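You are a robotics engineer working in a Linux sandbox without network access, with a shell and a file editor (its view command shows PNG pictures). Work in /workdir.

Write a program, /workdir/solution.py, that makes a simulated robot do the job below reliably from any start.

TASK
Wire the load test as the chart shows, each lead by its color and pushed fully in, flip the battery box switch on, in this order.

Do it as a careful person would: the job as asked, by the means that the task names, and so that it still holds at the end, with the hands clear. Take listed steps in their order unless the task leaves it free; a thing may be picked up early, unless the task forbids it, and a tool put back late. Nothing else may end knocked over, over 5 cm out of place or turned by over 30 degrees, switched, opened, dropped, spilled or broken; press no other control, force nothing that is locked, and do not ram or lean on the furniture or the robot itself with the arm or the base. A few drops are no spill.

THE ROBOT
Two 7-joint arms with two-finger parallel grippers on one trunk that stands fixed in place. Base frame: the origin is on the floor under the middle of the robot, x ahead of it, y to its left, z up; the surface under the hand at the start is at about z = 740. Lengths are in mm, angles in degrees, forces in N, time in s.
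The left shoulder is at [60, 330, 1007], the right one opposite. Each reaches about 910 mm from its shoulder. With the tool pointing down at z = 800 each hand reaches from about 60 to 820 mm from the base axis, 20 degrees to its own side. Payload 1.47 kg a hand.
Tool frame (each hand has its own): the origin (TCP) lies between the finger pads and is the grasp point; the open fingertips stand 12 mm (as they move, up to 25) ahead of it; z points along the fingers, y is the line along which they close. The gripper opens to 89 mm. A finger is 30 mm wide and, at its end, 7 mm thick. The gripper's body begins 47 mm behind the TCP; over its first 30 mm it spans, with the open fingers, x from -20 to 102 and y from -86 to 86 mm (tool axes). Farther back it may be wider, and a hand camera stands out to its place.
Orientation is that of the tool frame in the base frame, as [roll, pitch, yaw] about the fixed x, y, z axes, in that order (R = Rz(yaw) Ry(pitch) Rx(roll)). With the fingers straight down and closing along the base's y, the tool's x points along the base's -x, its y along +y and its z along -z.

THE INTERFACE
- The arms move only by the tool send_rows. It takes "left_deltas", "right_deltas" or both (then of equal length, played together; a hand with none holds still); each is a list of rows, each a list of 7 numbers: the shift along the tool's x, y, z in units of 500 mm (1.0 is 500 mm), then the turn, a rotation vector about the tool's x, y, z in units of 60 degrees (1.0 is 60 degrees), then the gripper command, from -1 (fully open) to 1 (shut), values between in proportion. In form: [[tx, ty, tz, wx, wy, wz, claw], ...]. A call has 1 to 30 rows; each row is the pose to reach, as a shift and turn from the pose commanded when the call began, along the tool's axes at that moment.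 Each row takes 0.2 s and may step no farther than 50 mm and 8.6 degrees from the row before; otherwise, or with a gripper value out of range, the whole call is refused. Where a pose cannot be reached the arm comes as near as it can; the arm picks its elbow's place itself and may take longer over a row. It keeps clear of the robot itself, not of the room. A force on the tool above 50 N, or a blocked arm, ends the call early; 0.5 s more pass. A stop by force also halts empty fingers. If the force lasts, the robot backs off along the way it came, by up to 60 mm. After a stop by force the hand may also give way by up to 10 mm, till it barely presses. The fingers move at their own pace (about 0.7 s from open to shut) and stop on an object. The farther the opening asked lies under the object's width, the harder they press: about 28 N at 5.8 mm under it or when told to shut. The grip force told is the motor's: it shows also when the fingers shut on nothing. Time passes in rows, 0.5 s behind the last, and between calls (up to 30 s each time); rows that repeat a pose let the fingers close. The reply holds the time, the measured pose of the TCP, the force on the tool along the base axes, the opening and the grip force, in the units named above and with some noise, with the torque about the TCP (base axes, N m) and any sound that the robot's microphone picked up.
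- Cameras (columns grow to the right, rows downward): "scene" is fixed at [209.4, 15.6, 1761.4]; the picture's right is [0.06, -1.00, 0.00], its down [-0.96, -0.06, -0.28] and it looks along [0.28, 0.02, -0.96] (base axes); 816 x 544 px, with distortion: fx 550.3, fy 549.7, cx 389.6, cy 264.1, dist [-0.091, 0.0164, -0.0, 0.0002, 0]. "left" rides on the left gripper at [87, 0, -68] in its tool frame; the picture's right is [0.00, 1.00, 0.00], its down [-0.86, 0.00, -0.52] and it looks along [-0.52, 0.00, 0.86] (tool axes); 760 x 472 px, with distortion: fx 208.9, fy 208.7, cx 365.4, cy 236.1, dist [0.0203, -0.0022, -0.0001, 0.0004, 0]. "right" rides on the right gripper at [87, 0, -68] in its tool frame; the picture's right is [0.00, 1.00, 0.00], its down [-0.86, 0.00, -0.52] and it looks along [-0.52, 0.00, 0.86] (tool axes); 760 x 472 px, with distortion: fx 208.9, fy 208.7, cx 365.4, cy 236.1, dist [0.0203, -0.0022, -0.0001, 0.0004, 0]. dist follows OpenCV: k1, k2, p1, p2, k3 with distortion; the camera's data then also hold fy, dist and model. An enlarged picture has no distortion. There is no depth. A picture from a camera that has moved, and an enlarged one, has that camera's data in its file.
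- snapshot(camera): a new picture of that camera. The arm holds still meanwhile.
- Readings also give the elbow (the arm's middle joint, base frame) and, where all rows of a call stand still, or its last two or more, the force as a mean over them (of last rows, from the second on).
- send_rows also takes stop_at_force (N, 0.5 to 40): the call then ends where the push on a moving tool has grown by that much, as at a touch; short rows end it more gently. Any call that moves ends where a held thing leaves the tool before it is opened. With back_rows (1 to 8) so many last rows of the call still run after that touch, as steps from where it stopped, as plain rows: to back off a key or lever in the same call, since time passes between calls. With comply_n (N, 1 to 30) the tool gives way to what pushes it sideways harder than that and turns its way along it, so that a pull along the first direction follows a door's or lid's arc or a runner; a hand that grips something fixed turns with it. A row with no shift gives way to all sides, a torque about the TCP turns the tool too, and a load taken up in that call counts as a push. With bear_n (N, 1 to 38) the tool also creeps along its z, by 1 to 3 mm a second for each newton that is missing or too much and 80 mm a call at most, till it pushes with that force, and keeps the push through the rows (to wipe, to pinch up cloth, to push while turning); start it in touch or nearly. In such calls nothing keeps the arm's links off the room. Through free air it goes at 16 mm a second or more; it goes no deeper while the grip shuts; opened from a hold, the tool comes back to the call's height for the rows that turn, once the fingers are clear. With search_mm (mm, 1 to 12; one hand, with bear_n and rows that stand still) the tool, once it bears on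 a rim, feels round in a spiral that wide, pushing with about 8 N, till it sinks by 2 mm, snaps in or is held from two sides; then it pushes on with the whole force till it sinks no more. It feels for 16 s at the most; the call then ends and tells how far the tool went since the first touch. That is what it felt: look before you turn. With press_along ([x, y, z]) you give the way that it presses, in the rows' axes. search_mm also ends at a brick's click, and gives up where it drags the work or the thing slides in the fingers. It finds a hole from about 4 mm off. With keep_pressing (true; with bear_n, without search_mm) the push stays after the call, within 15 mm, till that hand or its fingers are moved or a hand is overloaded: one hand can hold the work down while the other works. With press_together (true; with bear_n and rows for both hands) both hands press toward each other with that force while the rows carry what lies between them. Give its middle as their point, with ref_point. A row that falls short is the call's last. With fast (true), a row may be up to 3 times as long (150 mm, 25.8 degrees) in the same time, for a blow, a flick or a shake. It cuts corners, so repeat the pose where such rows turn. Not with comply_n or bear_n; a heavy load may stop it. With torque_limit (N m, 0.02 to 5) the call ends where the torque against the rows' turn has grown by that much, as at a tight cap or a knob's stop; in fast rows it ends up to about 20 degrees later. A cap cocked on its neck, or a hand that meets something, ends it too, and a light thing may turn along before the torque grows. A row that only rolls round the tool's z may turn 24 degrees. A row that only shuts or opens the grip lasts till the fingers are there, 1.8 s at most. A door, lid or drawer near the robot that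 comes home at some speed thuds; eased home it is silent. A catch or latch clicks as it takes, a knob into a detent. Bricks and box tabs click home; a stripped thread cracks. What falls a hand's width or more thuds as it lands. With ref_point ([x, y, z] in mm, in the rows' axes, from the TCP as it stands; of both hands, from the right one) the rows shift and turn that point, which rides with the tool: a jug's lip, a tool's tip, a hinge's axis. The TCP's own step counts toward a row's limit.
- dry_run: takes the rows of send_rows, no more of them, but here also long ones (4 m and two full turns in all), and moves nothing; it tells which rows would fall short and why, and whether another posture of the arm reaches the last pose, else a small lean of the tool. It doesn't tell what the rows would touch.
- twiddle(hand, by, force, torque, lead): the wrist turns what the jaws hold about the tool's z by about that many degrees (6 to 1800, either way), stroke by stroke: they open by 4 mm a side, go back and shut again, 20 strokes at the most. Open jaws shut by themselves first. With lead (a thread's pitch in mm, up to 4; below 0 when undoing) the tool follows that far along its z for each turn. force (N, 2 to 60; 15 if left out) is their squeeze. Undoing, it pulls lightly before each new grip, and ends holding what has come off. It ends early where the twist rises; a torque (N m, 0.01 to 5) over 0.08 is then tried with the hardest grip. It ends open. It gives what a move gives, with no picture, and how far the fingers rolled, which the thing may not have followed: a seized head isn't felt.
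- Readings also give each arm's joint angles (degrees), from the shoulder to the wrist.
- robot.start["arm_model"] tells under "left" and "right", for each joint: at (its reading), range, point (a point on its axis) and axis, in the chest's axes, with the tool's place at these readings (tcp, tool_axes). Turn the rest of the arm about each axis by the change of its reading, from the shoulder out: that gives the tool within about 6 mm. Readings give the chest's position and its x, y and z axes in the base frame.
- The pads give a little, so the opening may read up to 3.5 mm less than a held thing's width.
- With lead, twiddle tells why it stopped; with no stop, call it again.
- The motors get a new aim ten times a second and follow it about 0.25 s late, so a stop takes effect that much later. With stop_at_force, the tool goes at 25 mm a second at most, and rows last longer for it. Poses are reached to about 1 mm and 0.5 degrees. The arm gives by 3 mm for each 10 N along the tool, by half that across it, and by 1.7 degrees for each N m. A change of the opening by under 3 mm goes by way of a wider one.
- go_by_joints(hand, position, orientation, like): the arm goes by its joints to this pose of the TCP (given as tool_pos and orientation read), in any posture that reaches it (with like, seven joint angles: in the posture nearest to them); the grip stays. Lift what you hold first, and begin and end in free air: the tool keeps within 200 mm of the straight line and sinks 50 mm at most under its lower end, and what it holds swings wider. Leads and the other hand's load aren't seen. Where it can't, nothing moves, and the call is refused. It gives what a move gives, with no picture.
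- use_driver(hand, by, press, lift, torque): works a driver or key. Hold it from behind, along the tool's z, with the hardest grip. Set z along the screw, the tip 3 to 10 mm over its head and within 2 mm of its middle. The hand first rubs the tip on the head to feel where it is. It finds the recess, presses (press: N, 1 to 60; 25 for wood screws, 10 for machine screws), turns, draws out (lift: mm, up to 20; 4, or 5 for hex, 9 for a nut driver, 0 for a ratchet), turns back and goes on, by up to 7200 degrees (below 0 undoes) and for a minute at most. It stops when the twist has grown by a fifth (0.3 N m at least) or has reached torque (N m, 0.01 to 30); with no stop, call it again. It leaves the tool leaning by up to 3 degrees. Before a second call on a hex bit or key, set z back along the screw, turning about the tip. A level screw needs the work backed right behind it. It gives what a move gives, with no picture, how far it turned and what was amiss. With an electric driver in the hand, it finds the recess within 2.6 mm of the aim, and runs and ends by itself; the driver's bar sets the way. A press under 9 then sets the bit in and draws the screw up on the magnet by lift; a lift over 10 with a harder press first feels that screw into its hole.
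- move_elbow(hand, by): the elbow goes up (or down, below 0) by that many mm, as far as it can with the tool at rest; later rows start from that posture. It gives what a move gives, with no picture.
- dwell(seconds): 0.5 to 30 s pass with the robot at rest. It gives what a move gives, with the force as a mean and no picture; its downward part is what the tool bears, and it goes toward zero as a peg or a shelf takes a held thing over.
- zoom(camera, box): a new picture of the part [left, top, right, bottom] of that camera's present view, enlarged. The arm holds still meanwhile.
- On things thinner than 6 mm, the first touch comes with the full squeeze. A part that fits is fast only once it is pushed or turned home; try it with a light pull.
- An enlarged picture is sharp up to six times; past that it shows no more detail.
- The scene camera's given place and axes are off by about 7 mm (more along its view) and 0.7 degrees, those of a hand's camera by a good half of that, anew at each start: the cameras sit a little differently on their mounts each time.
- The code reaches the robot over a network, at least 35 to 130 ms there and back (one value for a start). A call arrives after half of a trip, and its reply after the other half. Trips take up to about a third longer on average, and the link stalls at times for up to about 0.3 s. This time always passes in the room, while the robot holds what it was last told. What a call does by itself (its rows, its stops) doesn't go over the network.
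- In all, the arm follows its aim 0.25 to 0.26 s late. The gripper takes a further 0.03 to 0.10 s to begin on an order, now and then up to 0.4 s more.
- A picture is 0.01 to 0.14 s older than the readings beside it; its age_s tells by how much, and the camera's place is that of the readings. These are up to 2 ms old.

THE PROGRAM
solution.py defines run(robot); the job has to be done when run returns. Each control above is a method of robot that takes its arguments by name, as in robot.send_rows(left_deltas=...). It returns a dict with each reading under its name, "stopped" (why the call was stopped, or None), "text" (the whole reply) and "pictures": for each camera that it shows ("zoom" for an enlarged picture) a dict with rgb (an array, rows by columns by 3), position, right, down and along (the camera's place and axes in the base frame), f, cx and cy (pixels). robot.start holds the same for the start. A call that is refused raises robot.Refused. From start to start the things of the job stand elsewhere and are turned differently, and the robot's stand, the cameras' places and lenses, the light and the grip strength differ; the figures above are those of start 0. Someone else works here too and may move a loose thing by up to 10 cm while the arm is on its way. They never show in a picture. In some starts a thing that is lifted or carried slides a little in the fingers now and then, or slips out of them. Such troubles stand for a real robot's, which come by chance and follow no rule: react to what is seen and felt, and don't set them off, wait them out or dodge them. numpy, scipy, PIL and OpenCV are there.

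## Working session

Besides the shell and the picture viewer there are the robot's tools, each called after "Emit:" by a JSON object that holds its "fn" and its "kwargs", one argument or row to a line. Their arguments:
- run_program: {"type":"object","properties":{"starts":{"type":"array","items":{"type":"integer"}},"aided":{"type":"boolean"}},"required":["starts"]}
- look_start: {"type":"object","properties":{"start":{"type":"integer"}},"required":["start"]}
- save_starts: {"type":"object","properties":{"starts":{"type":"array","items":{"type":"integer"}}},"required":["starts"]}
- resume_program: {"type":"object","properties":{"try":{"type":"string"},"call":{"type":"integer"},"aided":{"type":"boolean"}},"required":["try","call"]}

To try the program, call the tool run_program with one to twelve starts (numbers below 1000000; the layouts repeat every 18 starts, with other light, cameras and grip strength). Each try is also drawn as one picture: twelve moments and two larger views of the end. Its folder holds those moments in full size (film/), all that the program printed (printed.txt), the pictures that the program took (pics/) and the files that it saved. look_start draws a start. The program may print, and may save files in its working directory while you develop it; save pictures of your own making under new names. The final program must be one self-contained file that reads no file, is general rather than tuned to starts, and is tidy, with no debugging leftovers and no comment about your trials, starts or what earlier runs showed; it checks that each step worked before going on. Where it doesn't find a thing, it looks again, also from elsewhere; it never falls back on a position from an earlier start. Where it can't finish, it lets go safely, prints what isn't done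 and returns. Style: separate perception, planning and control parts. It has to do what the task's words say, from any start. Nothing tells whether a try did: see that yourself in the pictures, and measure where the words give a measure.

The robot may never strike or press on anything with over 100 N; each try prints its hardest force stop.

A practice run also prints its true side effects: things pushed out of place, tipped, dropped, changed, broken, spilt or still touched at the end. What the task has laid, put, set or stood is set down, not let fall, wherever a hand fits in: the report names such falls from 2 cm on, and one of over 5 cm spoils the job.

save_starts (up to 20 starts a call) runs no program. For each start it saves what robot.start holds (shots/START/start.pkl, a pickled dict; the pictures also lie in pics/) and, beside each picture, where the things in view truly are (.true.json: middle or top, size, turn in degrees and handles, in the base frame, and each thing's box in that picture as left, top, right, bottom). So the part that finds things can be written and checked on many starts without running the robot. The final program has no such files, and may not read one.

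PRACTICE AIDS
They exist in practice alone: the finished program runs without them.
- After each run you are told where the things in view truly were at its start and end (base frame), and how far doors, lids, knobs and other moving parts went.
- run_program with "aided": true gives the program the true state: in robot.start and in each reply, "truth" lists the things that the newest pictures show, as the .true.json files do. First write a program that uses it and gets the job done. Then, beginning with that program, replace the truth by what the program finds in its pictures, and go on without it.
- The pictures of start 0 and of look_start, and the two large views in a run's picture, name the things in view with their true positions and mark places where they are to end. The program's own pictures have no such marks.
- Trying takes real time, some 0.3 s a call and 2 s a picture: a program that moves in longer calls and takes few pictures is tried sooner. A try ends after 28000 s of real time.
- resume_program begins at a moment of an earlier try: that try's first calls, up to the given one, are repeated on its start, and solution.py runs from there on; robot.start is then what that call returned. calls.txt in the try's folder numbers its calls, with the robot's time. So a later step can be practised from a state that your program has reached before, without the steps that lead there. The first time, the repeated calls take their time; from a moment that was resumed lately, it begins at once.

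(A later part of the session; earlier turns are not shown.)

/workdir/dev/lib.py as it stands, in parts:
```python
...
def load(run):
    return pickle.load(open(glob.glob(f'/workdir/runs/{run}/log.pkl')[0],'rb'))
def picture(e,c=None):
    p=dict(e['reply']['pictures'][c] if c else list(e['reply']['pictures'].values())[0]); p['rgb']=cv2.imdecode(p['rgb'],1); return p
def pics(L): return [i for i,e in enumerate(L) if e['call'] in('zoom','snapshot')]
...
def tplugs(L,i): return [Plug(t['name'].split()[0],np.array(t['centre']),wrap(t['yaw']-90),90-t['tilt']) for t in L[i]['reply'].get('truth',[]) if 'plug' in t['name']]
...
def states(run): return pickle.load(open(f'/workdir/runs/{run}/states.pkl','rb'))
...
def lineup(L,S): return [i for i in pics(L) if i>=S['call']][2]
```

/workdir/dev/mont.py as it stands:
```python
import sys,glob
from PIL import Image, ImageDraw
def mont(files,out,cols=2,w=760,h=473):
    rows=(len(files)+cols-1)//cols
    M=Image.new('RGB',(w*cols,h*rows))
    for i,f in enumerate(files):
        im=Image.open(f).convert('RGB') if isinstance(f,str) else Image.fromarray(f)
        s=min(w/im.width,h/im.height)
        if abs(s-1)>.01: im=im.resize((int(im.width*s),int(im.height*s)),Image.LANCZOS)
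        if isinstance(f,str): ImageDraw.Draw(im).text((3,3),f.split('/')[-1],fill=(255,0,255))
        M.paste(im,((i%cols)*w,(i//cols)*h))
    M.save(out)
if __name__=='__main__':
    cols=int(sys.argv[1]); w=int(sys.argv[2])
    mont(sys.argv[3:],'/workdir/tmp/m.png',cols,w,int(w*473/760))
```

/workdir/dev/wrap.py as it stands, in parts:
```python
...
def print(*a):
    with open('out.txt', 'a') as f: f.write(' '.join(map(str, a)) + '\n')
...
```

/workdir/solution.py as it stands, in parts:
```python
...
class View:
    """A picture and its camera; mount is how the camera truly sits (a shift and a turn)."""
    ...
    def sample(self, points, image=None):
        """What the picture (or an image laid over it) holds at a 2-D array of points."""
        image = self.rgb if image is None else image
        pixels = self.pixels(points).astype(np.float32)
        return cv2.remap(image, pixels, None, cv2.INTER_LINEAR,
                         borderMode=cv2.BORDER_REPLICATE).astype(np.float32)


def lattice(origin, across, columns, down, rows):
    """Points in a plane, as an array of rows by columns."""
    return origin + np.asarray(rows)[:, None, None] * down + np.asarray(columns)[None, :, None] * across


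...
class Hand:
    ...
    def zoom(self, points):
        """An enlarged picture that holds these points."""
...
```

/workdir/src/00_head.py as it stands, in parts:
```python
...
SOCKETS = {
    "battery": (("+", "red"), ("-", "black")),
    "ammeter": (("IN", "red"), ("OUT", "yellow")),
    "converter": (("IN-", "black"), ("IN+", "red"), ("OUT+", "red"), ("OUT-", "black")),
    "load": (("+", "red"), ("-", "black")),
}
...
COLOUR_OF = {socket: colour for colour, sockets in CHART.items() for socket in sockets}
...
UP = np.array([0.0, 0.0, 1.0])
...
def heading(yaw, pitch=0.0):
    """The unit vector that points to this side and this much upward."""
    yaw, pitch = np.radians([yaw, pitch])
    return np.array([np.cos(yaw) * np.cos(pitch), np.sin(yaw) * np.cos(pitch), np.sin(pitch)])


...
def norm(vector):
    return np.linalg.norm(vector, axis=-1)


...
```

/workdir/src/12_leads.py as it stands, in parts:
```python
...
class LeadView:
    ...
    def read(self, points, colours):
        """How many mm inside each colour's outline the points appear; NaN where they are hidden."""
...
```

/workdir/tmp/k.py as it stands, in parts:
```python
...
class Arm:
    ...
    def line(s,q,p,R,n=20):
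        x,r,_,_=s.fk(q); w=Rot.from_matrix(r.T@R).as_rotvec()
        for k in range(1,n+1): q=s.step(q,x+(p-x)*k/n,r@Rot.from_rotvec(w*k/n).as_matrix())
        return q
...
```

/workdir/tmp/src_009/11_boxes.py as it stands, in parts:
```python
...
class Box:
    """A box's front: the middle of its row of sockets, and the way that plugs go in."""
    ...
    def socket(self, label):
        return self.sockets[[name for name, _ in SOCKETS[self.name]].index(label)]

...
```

View /workdir/tmp/m.png

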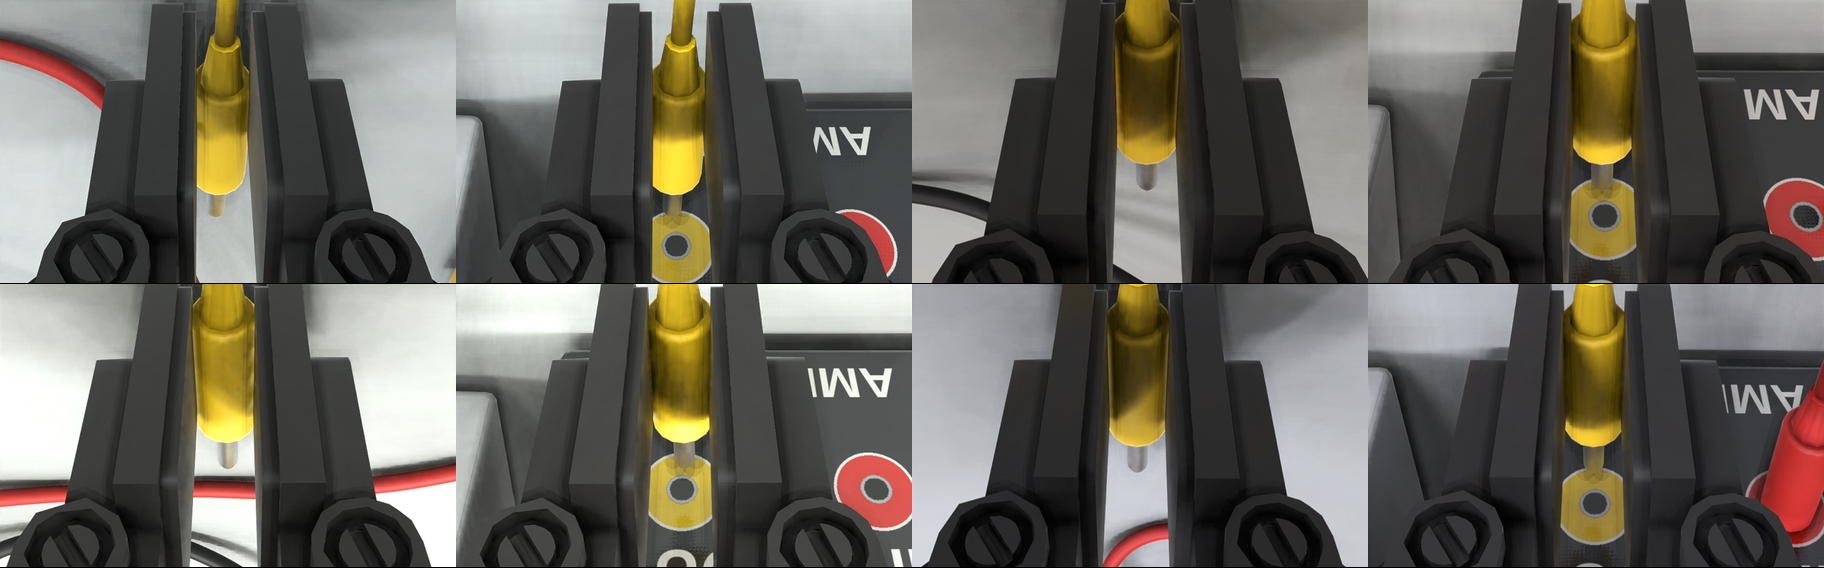

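```bash
cd /workdir && cat > dev/ins.py <<'E'
exec(open('/workdir/dev/lib.py').read())
R=[]
for d in sorted(glob.glob(f'/workdir/runs/{sys.argv[1]}')):
    run=d.split('/')[-1]; L=load(run); SS=states(run)
    for i,e in enumerate(L):
        if 'comply_n' in e['kw'] and 'comply_n' not in L[i-1]['kw']:
            h='left' if 'left_deltas' in e['kw'] else 'right'; S=[s for s in SS if s['call']<=i][-1]
            boxes={n:Box(n,*b) for n,b in S['boxes'].items()}; g=lambda j,k:np.array(L[j]['reply'][h+'_'+k])
            s=min(COLOUR_OF,key=lambda s:norm(boxes[s[0]].socket(s[1])-g(i,'tool_pos')))
            z=[j for j in pics(L) if j<i][-1]; T=min([p for p in tplugs(L,z)],key=lambda p:norm(p.centre-g(z-1,'tool_pos')),default=None)
            f=lambda j: np.array(L[j]['reply'].get(h+'_mean force',g(j,'wrist_force')))
            R.append((s,run[-2:],h[0],f(i-1),f(i),g(i,'ft_torque'),g(i,'tool_pos')-g(i-1,'tool_pos'),T and (T.centre[2]-g(z-1,'tool_pos')[2]+g(i-1,'tool_pos')[2]-782,T.pitch,T.yaw-boxes[s[0]].yaw),'snap' in L[i+1]['reply']['text'],f(i+1)[0]))
pickle.dump(R,open('/workdir/tmp/ins.pkl','wb'))
n=lambda a:' '.join(f'{x:.1f}' for x in a)
for s in COLOUR_OF:
    X=[r for r in R if r[0]==s]
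    print(s,'Fx a',n([r[3][0] for r in X]),'| Fx c',n([r[4][0] for r in X]),'| Fz c',n([r[4][2] for r in X]),'| dz',n([r[7][0] for r in X if r[7]]))
A=np.array([[*r[4],*r[5],*r[7]] for r in R if r[7]])
print(np.corrcoef(np.c_[A[:,0],np.hypot(A[:,1],A[:,2]),A[:,1:],abs(A[:,5]),abs(A[:,7:])].T)[0])
E
python dev/ins.py '010_*'
```

```text
('battery', '+') Fx a -2.0 -0.5 -2.4 -3.2 -2.2 -1.7 -1.7 | Fx c -6.9 -0.6 -4.9 -7.0 -7.6 -6.4 -6.0 | Fz c 1.8 -4.1 -0.7 0.3 2.8 1.1 -0.4 | dz 0.1 -0.1 0.4 0.8 1.0 0.3 -0.3
('ammeter', 'IN') Fx a -0.8 -1.1 -1.2 -2.8 -0.8 | Fx c -3.8 -5.3 -4.7 -6.5 -3.7 | Fz c 0.2 4.4 2.5 1.6 -2.4 | dz -0.3 0.2 -0.2 0.5 -0.5
('battery', '-') Fx a -1.8 -1.8 0.1 -2.3 -1.4 -0.8 -0.7 -1.1 | Fx c -5.6 -4.6 -2.4 -5.2 -4.0 -5.4 -2.9 -4.8 | Fz c -1.5 -0.3 -1.7 1.3 1.8 0.8 -1.3 1.9 | dz 0.1 0.3 1.0 0.3 0.1 0.3 -0.1 -0.1
('converter', 'IN-') Fx a -2.8 -0.9 -1.2 -1.6 -2.0 -1.4 -2.7 -1.5 | Fx c -6.7 -4.0 -4.8 -5.5 -6.2 -5.5 -4.9 -3.9 | Fz c 2.8 -4.1 1.9 -2.1 2.1 -1.9 -2.2 -2.2 | dz 0.0 0.4 0.1 -0.2 0.1 -0.4 0.2 -0.3
('ammeter', 'OUT') Fx a -1.4 -0.8 -0.7 0.0 -2.2 -0.9 -3.8 -1.4 | Fx c -5.4 -4.9 -2.4 -0.6 -5.0 -3.2 -7.1 -3.4 | Fz c 1.3 2.2 1.4 2.2 1.3 1.2 2.9 2.6 | dz -0.6 0.2 0.0 -0.4 0.2 -0.8 -0.6 -0.3
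('converter', 'IN+') Fx a -1.2 -0.7 -0.6 -0.1 -0.7 | Fx c -4.1 -4.2 -3.9 -4.8 -4.2 | Fz c 1.5 1.7 0.7 -0.5 1.7 | dz -0.2 0.2 -0.7 -0.2 0.3
('converter', 'OUT+') Fx a -1.1 -0.7 -1.6 -1.0 -0.9 -0.8 | Fx c -2.8 -3.8 -5.1 -5.0 -4.4 -2.4 | Fz c 1.8 0.8 -0.9 -0.1 0.5 -2.0 | dz -0.5 -0.2 0.3 0.3 -0.1 0.9
('load', '+') Fx a -1.2 -0.6 -1.3 -0.4 -1.4 -1.1 | Fx c -5.1 -4.7 -4.6 -5.2 -5.0 -3.8 | Fz c 2.6 3.1 -0.2 -0.7 1.3 1.4 | dz 0.3 0.1 0.0 -0.2 -0.3 -0.1
('converter', 'OUT-') Fx a -5.7 -2.2 -1.4 -2.8 -1.4 -2.1 -0.4 | Fx c -5.4 -5.9 -3.3 -6.3 -5.3 -5.6 -2.5 | Fz c 0.8 2.5 -1.2 2.2 1.0 -2.2 0.8 | dz 0.6 0.4 0.3 -0.4 0.5 0.4 0.0
('load', '-') Fx a -1.0 -0.8 -2.2 -1.8 -1.0 0.1 -2.1 | Fx c -5.0 -0.7 -5.1 -4.7 -4.7 -3.3 -4.8 | Fz c 3.7 -2.1 0.0 1.7 -0.1 1.1 1.5 | dz 0.0 0.2 0.2 -0.1 0.2 1.1 0.0
[ 1.    0.08 -0.08 -0.34 -0.08 -0.03 -0.1  -0.14 -0.12 -0.15 -0.03  0.04 -0.01]
```

```bash
cd /workdir && cat > dev/push.py <<'E'
import re,glob,sys
for f in sorted(glob.glob(f'/workdir/runs/{sys.argv[1]}/out.txt')):
    for blk in open(f).read().split('== ')[1:]:
        m=re.search(r"\] \('(\w)\w+', '\w+', (\(.*?\)), (-?\d+)",blk.split('\n')[0]); b=re.findall(r"   b (-?[\d.]+) \[ *(-?[\d.]+) +(-?[\d.]+) +(-?[\d.]+) *\] \[(.*?)\]",blk)
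        if m and b and 'snap' not in b[0][4]:
            print(f.split('/')[-2],blk.split()[0],m[1],m[2],re.search(r'line up (\[.*?\])',blk)[1] if 'line up' in blk else '',' '.join(f"{x[0]}:{float(x[1]):.0f},{float(x[2]):.0f},{float(x[3]):.0f}{'*' if 'snap' in x[4] else ''}" for x in b))
E
python dev/push.py '010_*'; sed -n 174,181p runs/010_start67/calls.txt | cut -c1-150
cat src/00_head.py - > solution.py <<'E'
def run(robot):
    r=robot.start; print(list(r.keys()))
    A=Rotation.from_euler('xyz',r['left_orientation'],degrees=True).as_matrix(); d=A.T@heading(2.1)
    for k in range(20):
        r=robot.send_rows(left_deltas=[[*map(float,d*0.9/500),0,0,0,1]]*3)
        print(k,r['left_tool_pos'],r['left_orientation'],r.get('left_mean force'),r['left_ft_torque'],'snap' if 'snap' in r['text'] else '')
        if k%3==1: robot.zoom(camera='left',box=[301,235,427,314])
E
```

```text
010_start57 2 r ('converter', 'IN-') [-0.2  0.3 -0. ] 3.4:-18,-5,4 -0.7:-14,-2,2*
010_start57 10 l ('ammeter', 'OUT') [ 0.21 -0.29 -0.  ] -0.7:-8,-2,2 -2.8:-10,-1,4* -4.4:-10,-1,3* -5.7:-10,-1,2* -8.4:-7,-2,0* -10.2:-10,-1,3* -12.6:-7,-2,-0* -13.4:-10,-1,2*
010_start59 14 l ('battery', '-') [-1.2   0.44  0.01] -1.5:-8,-1,1 -3.5:-8,-1,1* -3.7:-16,1,6*
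010_start62 13 l ('ammeter', 'OUT') [ 0.8   0.15 -0.  ] -2.5:-1,-0,3 -4.6:-2,-0,3 -6.0:-2,-0,3 -8.7:-2,-0,3 -10.5:-2,0,4 -12.8:-3,0,5 -14.7:-3,1,5 -16.5:-4,-1,5
010_start64 17 l ('ammeter', 'OUT') [ 1.83 -0.66 -0.01] -1.9:-8,-1,1 -3.7:-9,-0,2 -5.9:-8,-1,2 -7.4:-7,-2,-0 -9.1:-9,-2,1 -10.6:-11,-2,2* -11.7:-13,-1,3* -11.7:-15,0,3*
010_start67 2 l ('converter', 'IN-') [-0.41 -0.12 -0.  ] 3.8:-18,1,3 1.2:-19,1,5 -2.5:-15,2,3*
010_start67 4 l ('ammeter', 'OUT') [ 0.81 -0.12 -0.  ] 0.1:-9,-0,3 -2.6:-8,-1,1 -4.1:-9,-2,3 -5.7:-8,-1,2 -7.9:-8,-0,2 -10.7:-8,-1,1 -13.4:-7,-1,1 -14.2:-9,-0,2
010_start68 6 l ('converter', 'IN-') [-0.4   0.16  0.  ] 3.5:-19,2,2 3.1:-23,3,3 -0.0:-19,0,2 -1.3:-21,2,3*
010_start68 23 r ('converter', 'OUT-') [0.82 1.03 0.  ] -2.4:-10,-3,1 -4.6:-11,-4,2* -4.6:-13,-4,2*
010_start68 27 l ('ammeter', 'OUT') [ 1.8   0.11 -0.  ] -1.3:-9,1,3 -2.9:-9,0,2 -4.7:-9,-0,3 -5.8:-10,-0,3 -8.7:-9,-1,2 -10.3:-10,-0,4 -13.7:-10,-1,4 -14.1:-12,-2,4
010_start71 8 l ('converter', 'OUT-') [0.84 0.16 0.  ] -0.5:-8,3,1 -2.4:-8,3,2* -4.2:-8,2,2* -5.3:-9,2,2* -7.4:-8,1,1* -8.3:-11,2,3* -11.0:-9,-0,1* -13.1:-9,-1,0*
174 297.7 s zoom
175 298.9 s send_rows
176 300.7 s send_rows
177 302.3 s send_rows
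178 303.9 s send_rows
179 305.1 s send_rows
180 306.2 s send_rows
181 307.4 s send_rows
```

Emit:
{"fn": "resume_program", "kwargs": {
  "try": "010_start67",
  "call": 176
}}

```text
start 67: the program ran to its end; ended at 325 s after 27 calls; force stops 0; side effects: rig yellow lead b is still touched; picture: runs/011_start67/film.png
truly, at the start (base frame, mm): black banana lead middle [401.0, 244.0, 742.0]; black rig plug middle [515.0, 256.0, 745.0], turned 83.0 degrees; black rig plug middle [508.0, 205.0, 745.0], turned 83.0 degrees; red banana lead middle [377.0, 98.0, 742.0]; red rig plug middle [485.0, 137.0, 745.0], turned 97.0 degrees; red rig plug middle [491.0, 85.0, 745.0], turned 97.0 degrees; yellow banana lead middle [341.0, 348.0, 742.0]; yellow rig plug middle [454.0, 335.0, 745.0], turned 71.0 degrees; yellow rig plug middle [437.0, 286.0, 745.0], turned 71.0 degrees; orange banana lead middle [417.0, -87.0, 742.0]; orange rig plug middle [529.0, -62.0, 745.0], turned 90.0 degrees; orange rig plug middle [528.0, -114.0, 745.0], turned 90.0 degrees; blue banana lead middle [433.0, 29.0, 742.0]; blue rig plug middle [548.0, 29.0, 745.0], turned 77.0 degrees; blue rig plug middle [536.0, -21.0, 745.0], turned 77.0 degrees; battery box switch middle [633.0, 336.0, 827.0], turned to -12.0 degrees (shut -12.0, open 12.0)
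truly, at the end (base frame, mm): black banana lead middle [501.0, 215.0, 761.0]; black rig plug middle [596.0, 316.0, 782.0], turned 89.0 degrees; black rig plug middle [598.0, 109.0, 782.0], turned 86.0 degrees; red banana lead middle [288.0, 68.0, 740.0]; red rig plug middle [388.0, 129.0, 746.0], turned 118.0 degrees; red rig plug middle [393.0, 90.0, 746.0], turned 111.0 degrees; yellow banana lead middle [445.0, 209.0, 752.0]; yellow rig plug middle [467.0, 343.0, 746.0], turned 146.0 degrees; yellow rig plug middle [585.0, 183.0, 782.0], turned 92.0 degrees; orange banana lead middle [417.0, -87.0, 742.0]; orange rig plug middle [529.0, -62.0, 745.0], turned 90.0 degrees; orange rig plug middle [528.0, -114.0, 745.0], turned 90.0 degrees; blue banana lead middle [433.0, 27.0, 742.0]; blue rig plug middle [548.0, 29.0, 745.0], turned 77.0 degrees; blue rig plug middle [536.0, -21.0, 745.0], turned 77.0 degrees; battery box switch middle [633.0, 336.0, 827.0], turned to -12.0 degrees (shut -12.0, open 12.0)
truly, parts that move: battery box switch turns from -12 (shut) to 12 (open) degrees: -12 at the start, -12 to -12 on the way, -12 at the end
['stopped', 'text', 't', 'left_tool_pos', 'left_orientation', 'left_wrist_force', 'left_mean force', 'left_ft_torque', 'left_finger_gap', 'left_grasp_force', 'left_joint angles', 'left_elbow', 'right_tool_pos', 'right_orientation', 'right_wrist_force', 'right_mean force', 'right_ft_torque', 'right_finger_gap', 'right_grasp_force', 'right_joint angles', 'right_elbow', "left joints allow a turn about the tool's z of", 'chest position', 'chest axes', 'pictures', 'arm_model']
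0 [561.0, 183.4, 805.1] [-180.0, 8.4, -178.2] [-0.78, 0.06, 0.57] [-0.01, 0.02, -0.01] 
1 [561.8, 183.4, 804.5] [-180.0, 8.3, -178.1] [-2.55, 0.03, 1.68] [0.0, -0.05, 0.02] 
2 [561.9, 183.4, 804.6] [179.9, 8.2, -178.1] [-2.63, 0.93, 1.03] [0.03, 0.04, -0.01] 
3 [562.8, 183.5, 804.6] [-180.0, 8.2, -178.2] [-3.7, -0.16, 1.58] [-0.04, 0.03, 0.02] 
4 [563.7, 183.4, 804.8] [179.9, 8.2, -178.1] [-2.79, 0.57, 1.08] [0.0, 0.02, 0.0] 
5 [565.5, 183.7, 804.6] [-180.0, 8.2, -178.1] [-2.66, 0.21, 1.4] [-0.01, 0.0, 0.01] 
6 [566.6, 183.8, 804.5] [-180.0, 8.2, -178.2] [-2.65, -0.67, 1.43] [-0.01, 0.0, -0.01] 
7 [567.1, 183.7, 804.5] [179.9, 8.2, -178.1] [-4.16, 1.24, 1.9] [0.05, 0.05, 0.02] 
8 [567.2, 183.7, 804.7] [-180.0, 8.1, -178.2] [-5.0, -0.3, 2.01] [0.0, 0.06, 0.0] 
9 [567.8, 183.7, 804.6] [179.9, 8.1, -178.2] [-6.74, 0.31, 2.43] [-0.02, 0.07, 0.06] 
10 [567.9, 183.6, 804.7] [179.8, 7.9, -178.1] [-7.07, 1.78, 1.15] [0.03, 0.11, 0.08] 
11 [568.4, 183.6, 804.6] [179.8, 7.8, -178.2] [-7.91, 1.28, 2.04] [0.04, 0.1, 0.03] 
12 [569.3, 183.2, 804.6] [179.9, 7.9, -178.4] [-7.28, 0.02, 0.59] [0.01, 0.1, -0.04] 
13 [569.6, 183.1, 804.6] [179.9, 7.8, -178.3] [-8.61, -0.43, 1.63] [0.01, 0.15, -0.02] 
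14 [570.0, 183.0, 804.4] [179.9, 7.8, -178.3] [-8.81, 0.12, 1.79] [0.0, 0.16, 0.0] 
15 [571.7, 182.8, 804.8] [-180.0, 7.8, -178.4] [-6.89, -1.12, 0.85] [0.01, 0.17, -0.02] 
16 [571.8, 182.7, 804.8] [-180.0, 7.8, -178.4] [-9.23, -0.6, 2.29] [-0.02, 0.14, 0.0] 
17 [573.9, 182.7, 804.7] [-179.9, 7.9, -178.4] [-6.95, -1.61, 0.74] [-0.04, 0.18, 0.03] 
18 [574.4, 182.7, 804.7] [-180.0, 7.8, -178.4] [-8.72, -1.11, 1.1] [-0.03, 0.2, -0.02] 
19 [575.0, 182.8, 804.7] [-180.0, 7.8, -178.3] [-8.51, -1.26, 0.91] [-0.01, 0.16, 0.02]
```

```bash
cd /workdir && python - <<'E'
exec(open('dev/lib.py').read())
F=sorted(glob.glob('runs/011_start67/pics/*zoom*.png')); print(len(F))
mont([cv2.imread(f)[:420,200:620,::-1].copy() for f in F],'tmp/m.png',4,420,420)
E
```

```text
7
```

View /workdir/tmp/m.png

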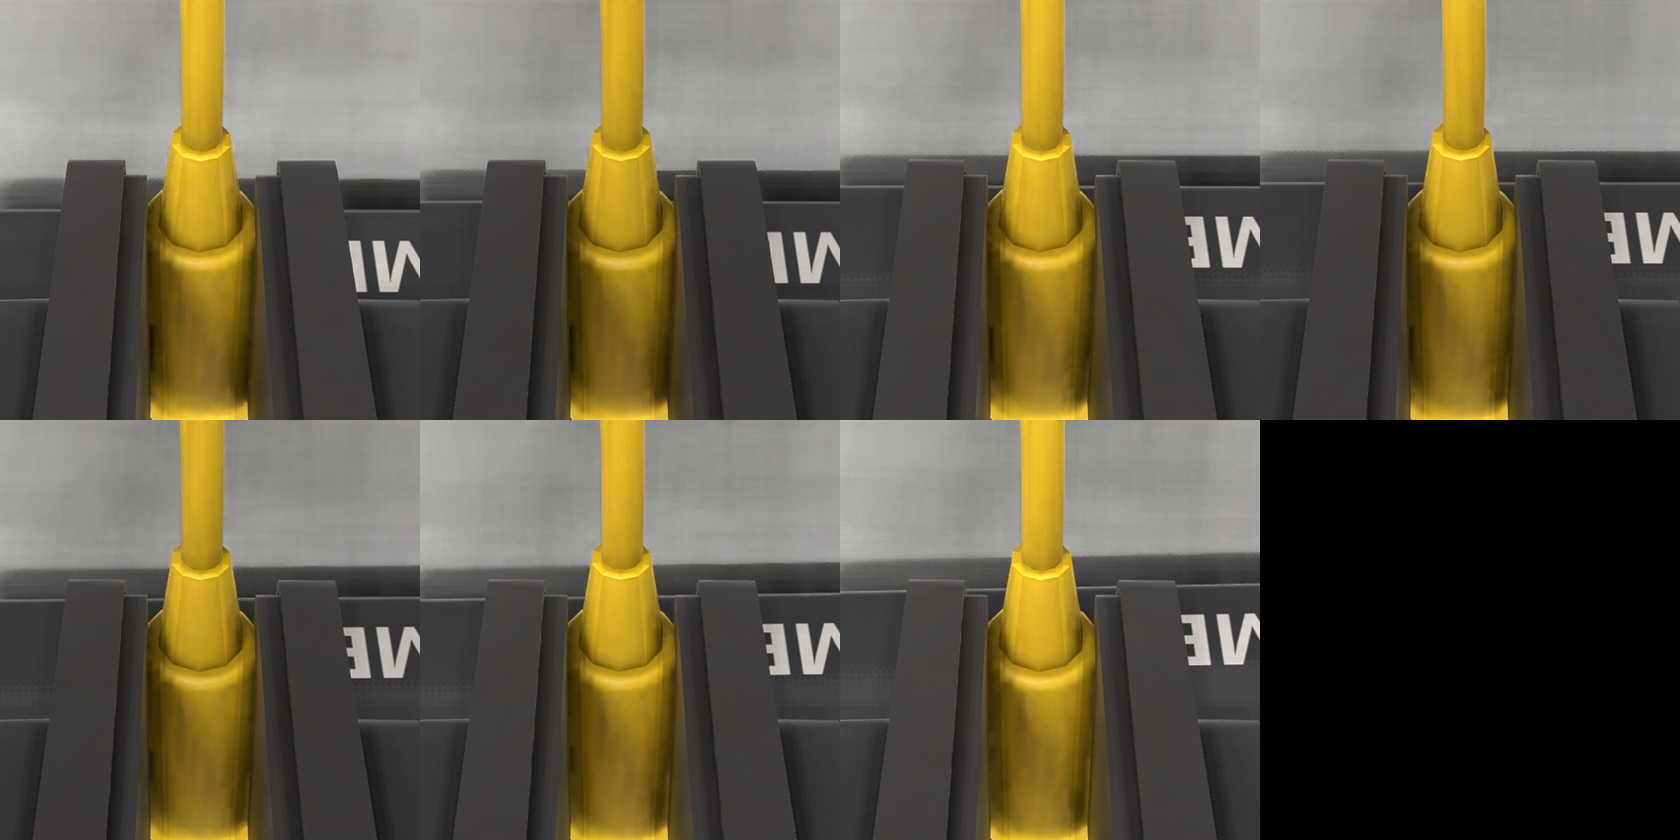

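```bash
cd /workdir && cat > dev/e6.py <<'E'
def run(robot):
    r=robot.start
    def rep(k): print(k,r['t'],r['left_tool_pos'],r['left_orientation'],r.get('left_mean force',r['left_wrist_force']),r['left_ft_torque'],'snap' if 'snap' in r['text'] else '',r['stopped'] or '')
    A=Rotation.from_euler('xyz',r['left_orientation'],degrees=True).as_matrix(); d=A.T@heading(2.1); s=A.T@heading(92.1); u=A.T@UP
    ref=[*map(float,d*29-u*22.5)]
    r=robot.send_rows(left_deltas=[[*map(float,d*k/500),0,0,0,1] for k in (2,4,6,7.5,7.5,7.5)]); rep('in')
    for name in ORDER:
        ax,amp=dict(still=(d,0),roll=(d,6),pitch=(s,2),yaw=(u,2))[name]
        rows=[[0,0,0,*map(float,ax*amp*k/60),1] for k in (1,1,0,-1,-1,0,1,1,0,-1,-1,0,0,0)]
        r=robot.send_rows(left_deltas=rows,bear_n=6,press_along=[*map(float,d)],ref_point=ref); rep(name)
        robot.zoom(camera='left',box=[301,235,427,314])
E
(cat src/00_head.py dev/e6.py; echo "ORDER=['still','pitch','yaw','roll']") > solution.py; grep -h '   b ' runs/010_start*/out.txt | wc -l
```

```text
212
```

Emit:
{"fn": "resume_program", "kwargs": {
  "try": "010_start67",
  "call": 176
}}

```text
start 67: the program ran to its end; ended at 316 s after 9 calls; force stops 0; side effects: rig yellow lead b is still touched; picture: runs/012_start67/film.png
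truly, at the start (base frame, mm): black banana lead middle [401.0, 244.0, 742.0]; black rig plug middle [515.0, 256.0, 745.0], turned 83.0 degrees; black rig plug middle [508.0, 205.0, 745.0], turned 83.0 degrees; red banana lead middle [377.0, 98.0, 742.0]; red rig plug middle [485.0, 137.0, 745.0], turned 97.0 degrees; red rig plug middle [491.0, 85.0, 745.0], turned 97.0 degrees; yellow banana lead middle [341.0, 348.0, 742.0]; yellow rig plug middle [454.0, 335.0, 745.0], turned 71.0 degrees; yellow rig plug middle [437.0, 286.0, 745.0], turned 71.0 degrees; orange banana lead middle [417.0, -87.0, 742.0]; orange rig plug middle [529.0, -62.0, 745.0], turned 90.0 degrees; orange rig plug middle [528.0, -114.0, 745.0], turned 90.0 degrees; blue banana lead middle [433.0, 29.0, 742.0]; blue rig plug middle [548.0, 29.0, 745.0], turned 77.0 degrees; blue rig plug middle [536.0, -21.0, 745.0], turned 77.0 degrees; battery box switch middle [633.0, 336.0, 827.0], turned to -12.0 degrees (shut -12.0, open 12.0)
truly, at the end (base frame, mm): black banana lead middle [501.0, 215.0, 761.0]; black rig plug middle [596.0, 316.0, 782.0], turned 89.0 degrees; black rig plug middle [598.0, 109.0, 782.0], turned 86.0 degrees; red banana lead middle [288.0, 68.0, 740.0]; red rig plug middle [388.0, 129.0, 746.0], turned 118.0 degrees; red rig plug middle [393.0, 90.0, 746.0], turned 111.0 degrees; yellow banana lead middle [441.0, 210.0, 751.0]; yellow rig plug middle [467.0, 343.0, 746.0], turned 145.0 degrees; yellow rig plug middle [581.0, 184.0, 781.0], turned 92.0 degrees; orange banana lead middle [417.0, -87.0, 742.0]; orange rig plug middle [529.0, -62.0, 745.0], turned 90.0 degrees; orange rig plug middle [528.0, -114.0, 745.0], turned 90.0 degrees; blue banana lead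 middle [433.0, 27.0, 742.0]; blue rig plug middle [548.0, 29.0, 745.0], turned 77.0 degrees; blue rig plug middle [536.0, -21.0, 745.0], turned 77.0 degrees; battery box switch middle [633.0, 336.0, 827.0], turned to -12.0 degrees (shut -12.0, open 12.0)
truly, parts that move: battery box switch turns from -12 (shut) to 12 (open) degrees: -12 at the start, -12 to -12 on the way, -12 at the end
in 302.5 [566.5, 183.6, 804.1] [-180.0, 8.2, -178.2] [-3.29, 0.15, 2.03] [0.01, 0.0, 0.01]  
still 305.9 [567.7, 183.5, 804.1] [179.9, 8.1, -178.2] [-5.56, 0.4, 2.47] [0.02, 0.07, 0.0]  
pitch 309.3 [568.8, 183.9, 803.8] [179.9, 7.8, -178.2] [-4.78, -0.15, 1.48] [-0.02, 0.11, 0.02]  
yaw 312.8 [569.3, 183.8, 803.7] [-180.0, 7.9, -177.9] [-6.42, 1.37, 2.45] [0.03, 0.07, 0.02]  
roll 316.2 [570.3, 183.4, 803.5] [-179.8, 7.8, -178.0] [-6.13, -0.44, 0.6] [0.0, 0.18, -0.03]
```

```bash
cd /workdir && cat > tmp/a.py <<'E'
exec(open('dev/lib.py').read())
for run,k in (('010_start57',2),('010_start67',2),('010_start68',6),('010_start54',2)):
    L=load(run); SS=states(run); S=SS[k]; i=lineup(L,S); print(run); rows(L,i+3,i+7)
    for n in ('ammeter','converter'): print(n,S['boxes'][n][0],round(S['boxes'][n][1],1),SS[k+1]['boxes'][n][0],round(SS[k+1]['boxes'][n][1],1))
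for d in sorted(glob.glob('runs/010_*')):
    SS=states(d[5:]); print(d[-2:],[(n[0],round(SS[0]['boxes'][n][0][0]),round(SS[-1]['boxes'][n][0][0]-SS[0]['boxes'][n][0][0]),round(SS[0]['boxes'][n][1]),round(SS[-1]['boxes'][n][1])) for n in SOCKETS])
E
python tmp/a.py
```

```text
010_start57
115 r 196.5 [479.4, 1.3, 804.2] [179.8, 7.8, -179.2] F [-4.0, 0.1, -4.1] T [0.12, -0.07, 0.32] 11.2 c 
116 r 198.1 [482.9, 1.1, 804.2] [179.6, 7.6, -178.8] F [-18.5, -5.0, 3.4] T [0.48, -0.15, 0.54] 11.2  
117 r 199.3 [487.0, 2.0, 804.4] [179.9, 7.6, -179.1] F [-13.9, -1.8, 1.5] T [0.26, 0.0, 0.3] 11.2  ['heard: snap']
118 r 201.2 [487.3, 2.0, 804.7] [179.7, 7.6, -179.1] F [-0.6, 0.4, 1.2] T [-0.02, -0.02, 0.0] 17.5  
ammeter [480.05 107.94 782.  ] -2.0 [486.5  100.05 782.  ] 4.2
converter [509.3  -59.24 782.  ] -0.1 [509.35 -58.78 782.  ] -0.3
010_start67
116 l 194.0 [575.9, 109.5, 803.9] [179.5, 8.7, 176.2] F [-5.5, -1.6, -1.9] T [0.26, -0.25, 0.26] 10.8 c 
117 l 195.6 [579.1, 108.6, 804.3] [178.6, 8.4, 176.3] F [-16.9, 1.3, 3.2] T [0.69, -0.27, 0.5] 10.9  
118 l 196.8 [581.6, 107.9, 804.8] [178.2, 8.7, 176.3] F [-19.0, 1.0, 5.3] T [0.98, -0.4, 0.6] 10.9  
119 l 198.0 [585.5, 108.5, 804.2] [179.0, 8.3, 176.1] F [-15.1, 2.5, 2.9] T [0.44, -0.12, 0.33] 10.8  ['heard: snap']
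ammeter [586.78 207.57 782.  ] -2.1 [594.17 204.65 782.  ] 2.1
converter [601.58  47.05 782.  ] -4.4 [602.95  46.49 782.  ] -4.8
010_start68
204 l 324.0 [680.8, -4.1, 804.9] [179.3, 8.1, 179.5] F [-4.9, -2.5, -2.2] T [0.23, -0.07, 0.22] 11.0 c 
205 l 325.6 [685.1, -5.3, 805.3] [178.5, 7.5, 179.6] F [-18.5, 3.6, 0.9] T [0.43, 0.01, 0.48] 11.2  
206 l 326.8 [685.5, -5.6, 805.2] [178.4, 7.4, 179.7] F [-23.0, 3.7, 2.0] T [0.61, 0.04, 0.55] 11.2  
207 l 327.9 [688.6, -6.4, 805.3] [178.3, 7.5, 179.5] F [-16.9, 0.1, 0.8] T [0.7, 0.03, 0.49] 11.2  
ammeter [683.24  96.27 782.  ] -5.0 [691.76  84.61 782.  ] 3.4
converter [709.03 -63.19 782.  ] -1.9 [710.93 -64.95 782.  ] -1.7
010_start54
117 r 203.5 [584.0, 2.1, 805.1] [-180.0, 7.3, -179.9] F [-6.7, -0.2, 2.8] T [-0.01, 0.05, -0.03] 10.7 c 
118 r 205.1 [589.7, 2.3, 804.5] [-179.8, 7.0, -179.8] F [-14.5, -2.1, 5.2] T [-0.05, 0.16, -0.06] 10.7  ['heard: snap']
119 r 207.0 [589.7, 2.3, 804.5] [-179.8, 7.0, -179.8] F [0.7, 0.7, 0.2] T [-0.02, -0.01, -0.02] 18.1  
120 r 208.6 [588.4, 2.2, 859.2] [179.9, 7.6, -179.9] F [0.2, -1.0, 0.5] T [0.01, -0.02, -0.03] 18.1  
ammeter [610.79  97.29 782.  ] 0.2 [610.87  97.41 782.  ] 0.2
converter [611.72 -58.09 782.  ] 0.1 [612.19 -58.01 782.  ] -0.1
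54 [('b', 598, 0, -3, -3), ('a', 611, 1, 0, 1), ('c', 612, 2, 0, 0), ('l', 612, 0, 0, 0)]
57 [('b', 483, 0, 12, 11), ('a', 478, 31, 1, 5), ('c', 509, 2, 0, 0), ('l', 476, 0, 0, 0)]
59 [('b', 546, 0, 1, 1), ('a', 561, 2, 0, 0), ('c', 560, 2, 0, 0), ('l', 545, 16, -1, 0)]
62 [('b', 702, 0, 3, 3), ('a', 710, 1, 0, 0), ('c', 700, 8, -3, -4), ('l', 703, 0, -1, 0)]
64 [('b', 578, 0, 5, 5), ('a', 599, 10, 2, 6), ('c', 610, 3, 0, 0), ('l', 601, 9, -2, -3)]
67 [('b', 608, 0, -1, -1), ('a', 587, 23, -2, 5), ('c', 602, 1, -4, -5), ('l', 610, 0, 0, 0)]
68 [('b', 689, 0, 5, 5), ('a', 683, 24, -5, 8), ('c', 709, 4, -2, 0), ('l', 703, 6, -4, -6)]
71 [('b', 661, 0, 0, 0), ('a', 656, 7, 1, 0), ('c', 638, 17, -5, -5), ('l', 660, 0, 0, 0)]
```

```bash
cd /workdir && cat > dev/e6.py <<'E'
def run(robot):
    r=robot.start
    def rep(k): print(k,r['t'],r['left_tool_pos'],r['left_orientation'],r.get('left_mean force',r['left_wrist_force']),r['left_ft_torque'],'snap' if 'snap' in r['text'] else '',r['stopped'] or '')
    A=Rotation.from_euler('xyz',r['left_orientation'],degrees=True).as_matrix(); d=A.T@heading(2.1); s=A.T@heading(92.1); u=A.T@UP
    r=robot.send_rows(left_deltas=[[*map(float,d*k/500),0,0,0,1] for k in (2,4,6,8.5,8.5,8.5)]); rep('in')
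    for k in range(6):
        dz=np.clip((r['left_mean force'][2]-7)*0.35,-1.8,1.8)
        r=robot.send_rows(left_deltas=[[*map(float,(d*2.2+u*dz)/500),0,0,0,1]]*3); rep(k)
        if 'snap' in r['text']: break
E
(cat src/00_head.py dev/e6.py) > solution.py; cat > tmp/a.py <<'E'
exec(open('dev/lib.py').read())
L=load('010_start54'); S=states('010_start54')[0]
i=pics(L)[0]; v=View(picture(L[i]),S['mounts']['left'])
b=Box('ammeter',*S['boxes']['ammeter'])
im=np.uint8(v.sample(lattice(b.middle-UP*42,-b.leftward,np.arange(-220,400,.5),-UP,np.arange(-150,10,.5))))
for z in range(0,150,10): cv2.line(im,(425,(150-z)*2),(455 if z%50 else 480,(150-z)*2),(255,0,255),1)
cv2.imwrite('tmp/m.png',im[...,::-1])
E
python tmp/a.py
```

```text
(no output)
```

Emit:
{"fn": "resume_program", "kwargs": {
  "try": "010_start67",
  "call": 176
}}

```text
start 67: the program ran to its end; ended at 310 s after 7 calls; force stops 0; side effects: rig yellow lead b is still touched; picture: runs/013_start67/film.png
truly, at the start (base frame, mm): black banana lead middle [401.0, 244.0, 742.0]; black rig plug middle [515.0, 256.0, 745.0], turned 83.0 degrees; black rig plug middle [508.0, 205.0, 745.0], turned 83.0 degrees; red banana lead middle [377.0, 98.0, 742.0]; red rig plug middle [485.0, 137.0, 745.0], turned 97.0 degrees; red rig plug middle [491.0, 85.0, 745.0], turned 97.0 degrees; yellow banana lead middle [341.0, 348.0, 742.0]; yellow rig plug middle [454.0, 335.0, 745.0], turned 71.0 degrees; yellow rig plug middle [437.0, 286.0, 745.0], turned 71.0 degrees; orange banana lead middle [417.0, -87.0, 742.0]; orange rig plug middle [529.0, -62.0, 745.0], turned 90.0 degrees; orange rig plug middle [528.0, -114.0, 745.0], turned 90.0 degrees; blue banana lead middle [433.0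, 29.0, 742.0]; blue rig plug middle [548.0, 29.0, 745.0], turned 77.0 degrees; blue rig plug middle [536.0, -21.0, 745.0], turned 77.0 degrees; battery box switch middle [633.0, 336.0, 827.0], turned to -12.0 degrees (shut -12.0, open 12.0)
truly, at the end (base frame, mm): black banana lead middle [501.0, 215.0, 761.0]; black rig plug middle [596.0, 316.0, 782.0], turned 89.0 degrees; black rig plug middle [598.0, 109.0, 782.0], turned 86.0 degrees; red banana lead middle [288.0, 68.0, 740.0]; red rig plug middle [388.0, 129.0, 746.0], turned 118.0 degrees; red rig plug middle [393.0, 90.0, 746.0], turned 111.0 degrees; yellow banana lead middle [446.0, 208.0, 750.0]; yellow rig plug middle [468.0, 343.0, 746.0], turned 147.0 degrees; yellow rig plug middle [588.0, 182.0, 779.0], turned 92.0 degrees; orange banana lead middle [417.0, -87.0, 742.0]; orange rig plug middle [529.0, -62.0, 745.0], turned 90.0 degrees; orange rig plug middle [528.0, -114.0, 745.0], turned 90.0 degrees; blue banana lead middle [433.0, 27.0, 742.0]; blue rig plug middle [548.0, 29.0, 745.0], turned 77.0 degrees; blue rig plug middle [536.0, -21.0, 745.0], turned 77.0 degrees; battery box switch middle [633.0, 336.0, 827.0], turned to -12.0 degrees (shut -12.0, open 12.0)
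truly, parts that move: battery box switch turns from -12 (shut) to 12 (open) degrees: -12 at the start, -12 to -12 on the way, -12 at the end
in 302.5 [567.0, 183.6, 804.1] [179.9, 8.2, -178.2] [-4.67, 0.37, 2.38] [0.02, 0.02, 0.02]  
0 303.7 [567.5, 183.4, 802.8] [179.8, 8.0, -178.1] [-8.38, 1.73, 4.57] [0.05, 0.08, 0.04]  
1 304.9 [569.2, 183.5, 801.7] [179.9, 7.9, -178.2] [-10.66, 1.29, 4.92] [0.03, 0.1, 0.08]  
2 306.0 [570.4, 183.0, 801.8] [179.9, 7.7, -178.3] [-11.16, 0.47, 4.53] [0.0, 0.17, 0.06]  
3 307.2 [573.5, 182.3, 801.4] [179.9, 7.9, -178.2] [-10.46, 0.57, 5.3] [0.01, 0.11, 0.06]  
4 308.4 [575.4, 181.9, 801.0] [180.0, 7.8, -178.2] [-11.64, 0.67, 5.8] [0.01, 0.15, 0.08]  
5 309.5 [577.9, 181.8, 800.4] [-180.0, 7.7, -178.3] [-12.36, -0.08, 6.11] [-0.01, 0.17, 0.11]
```

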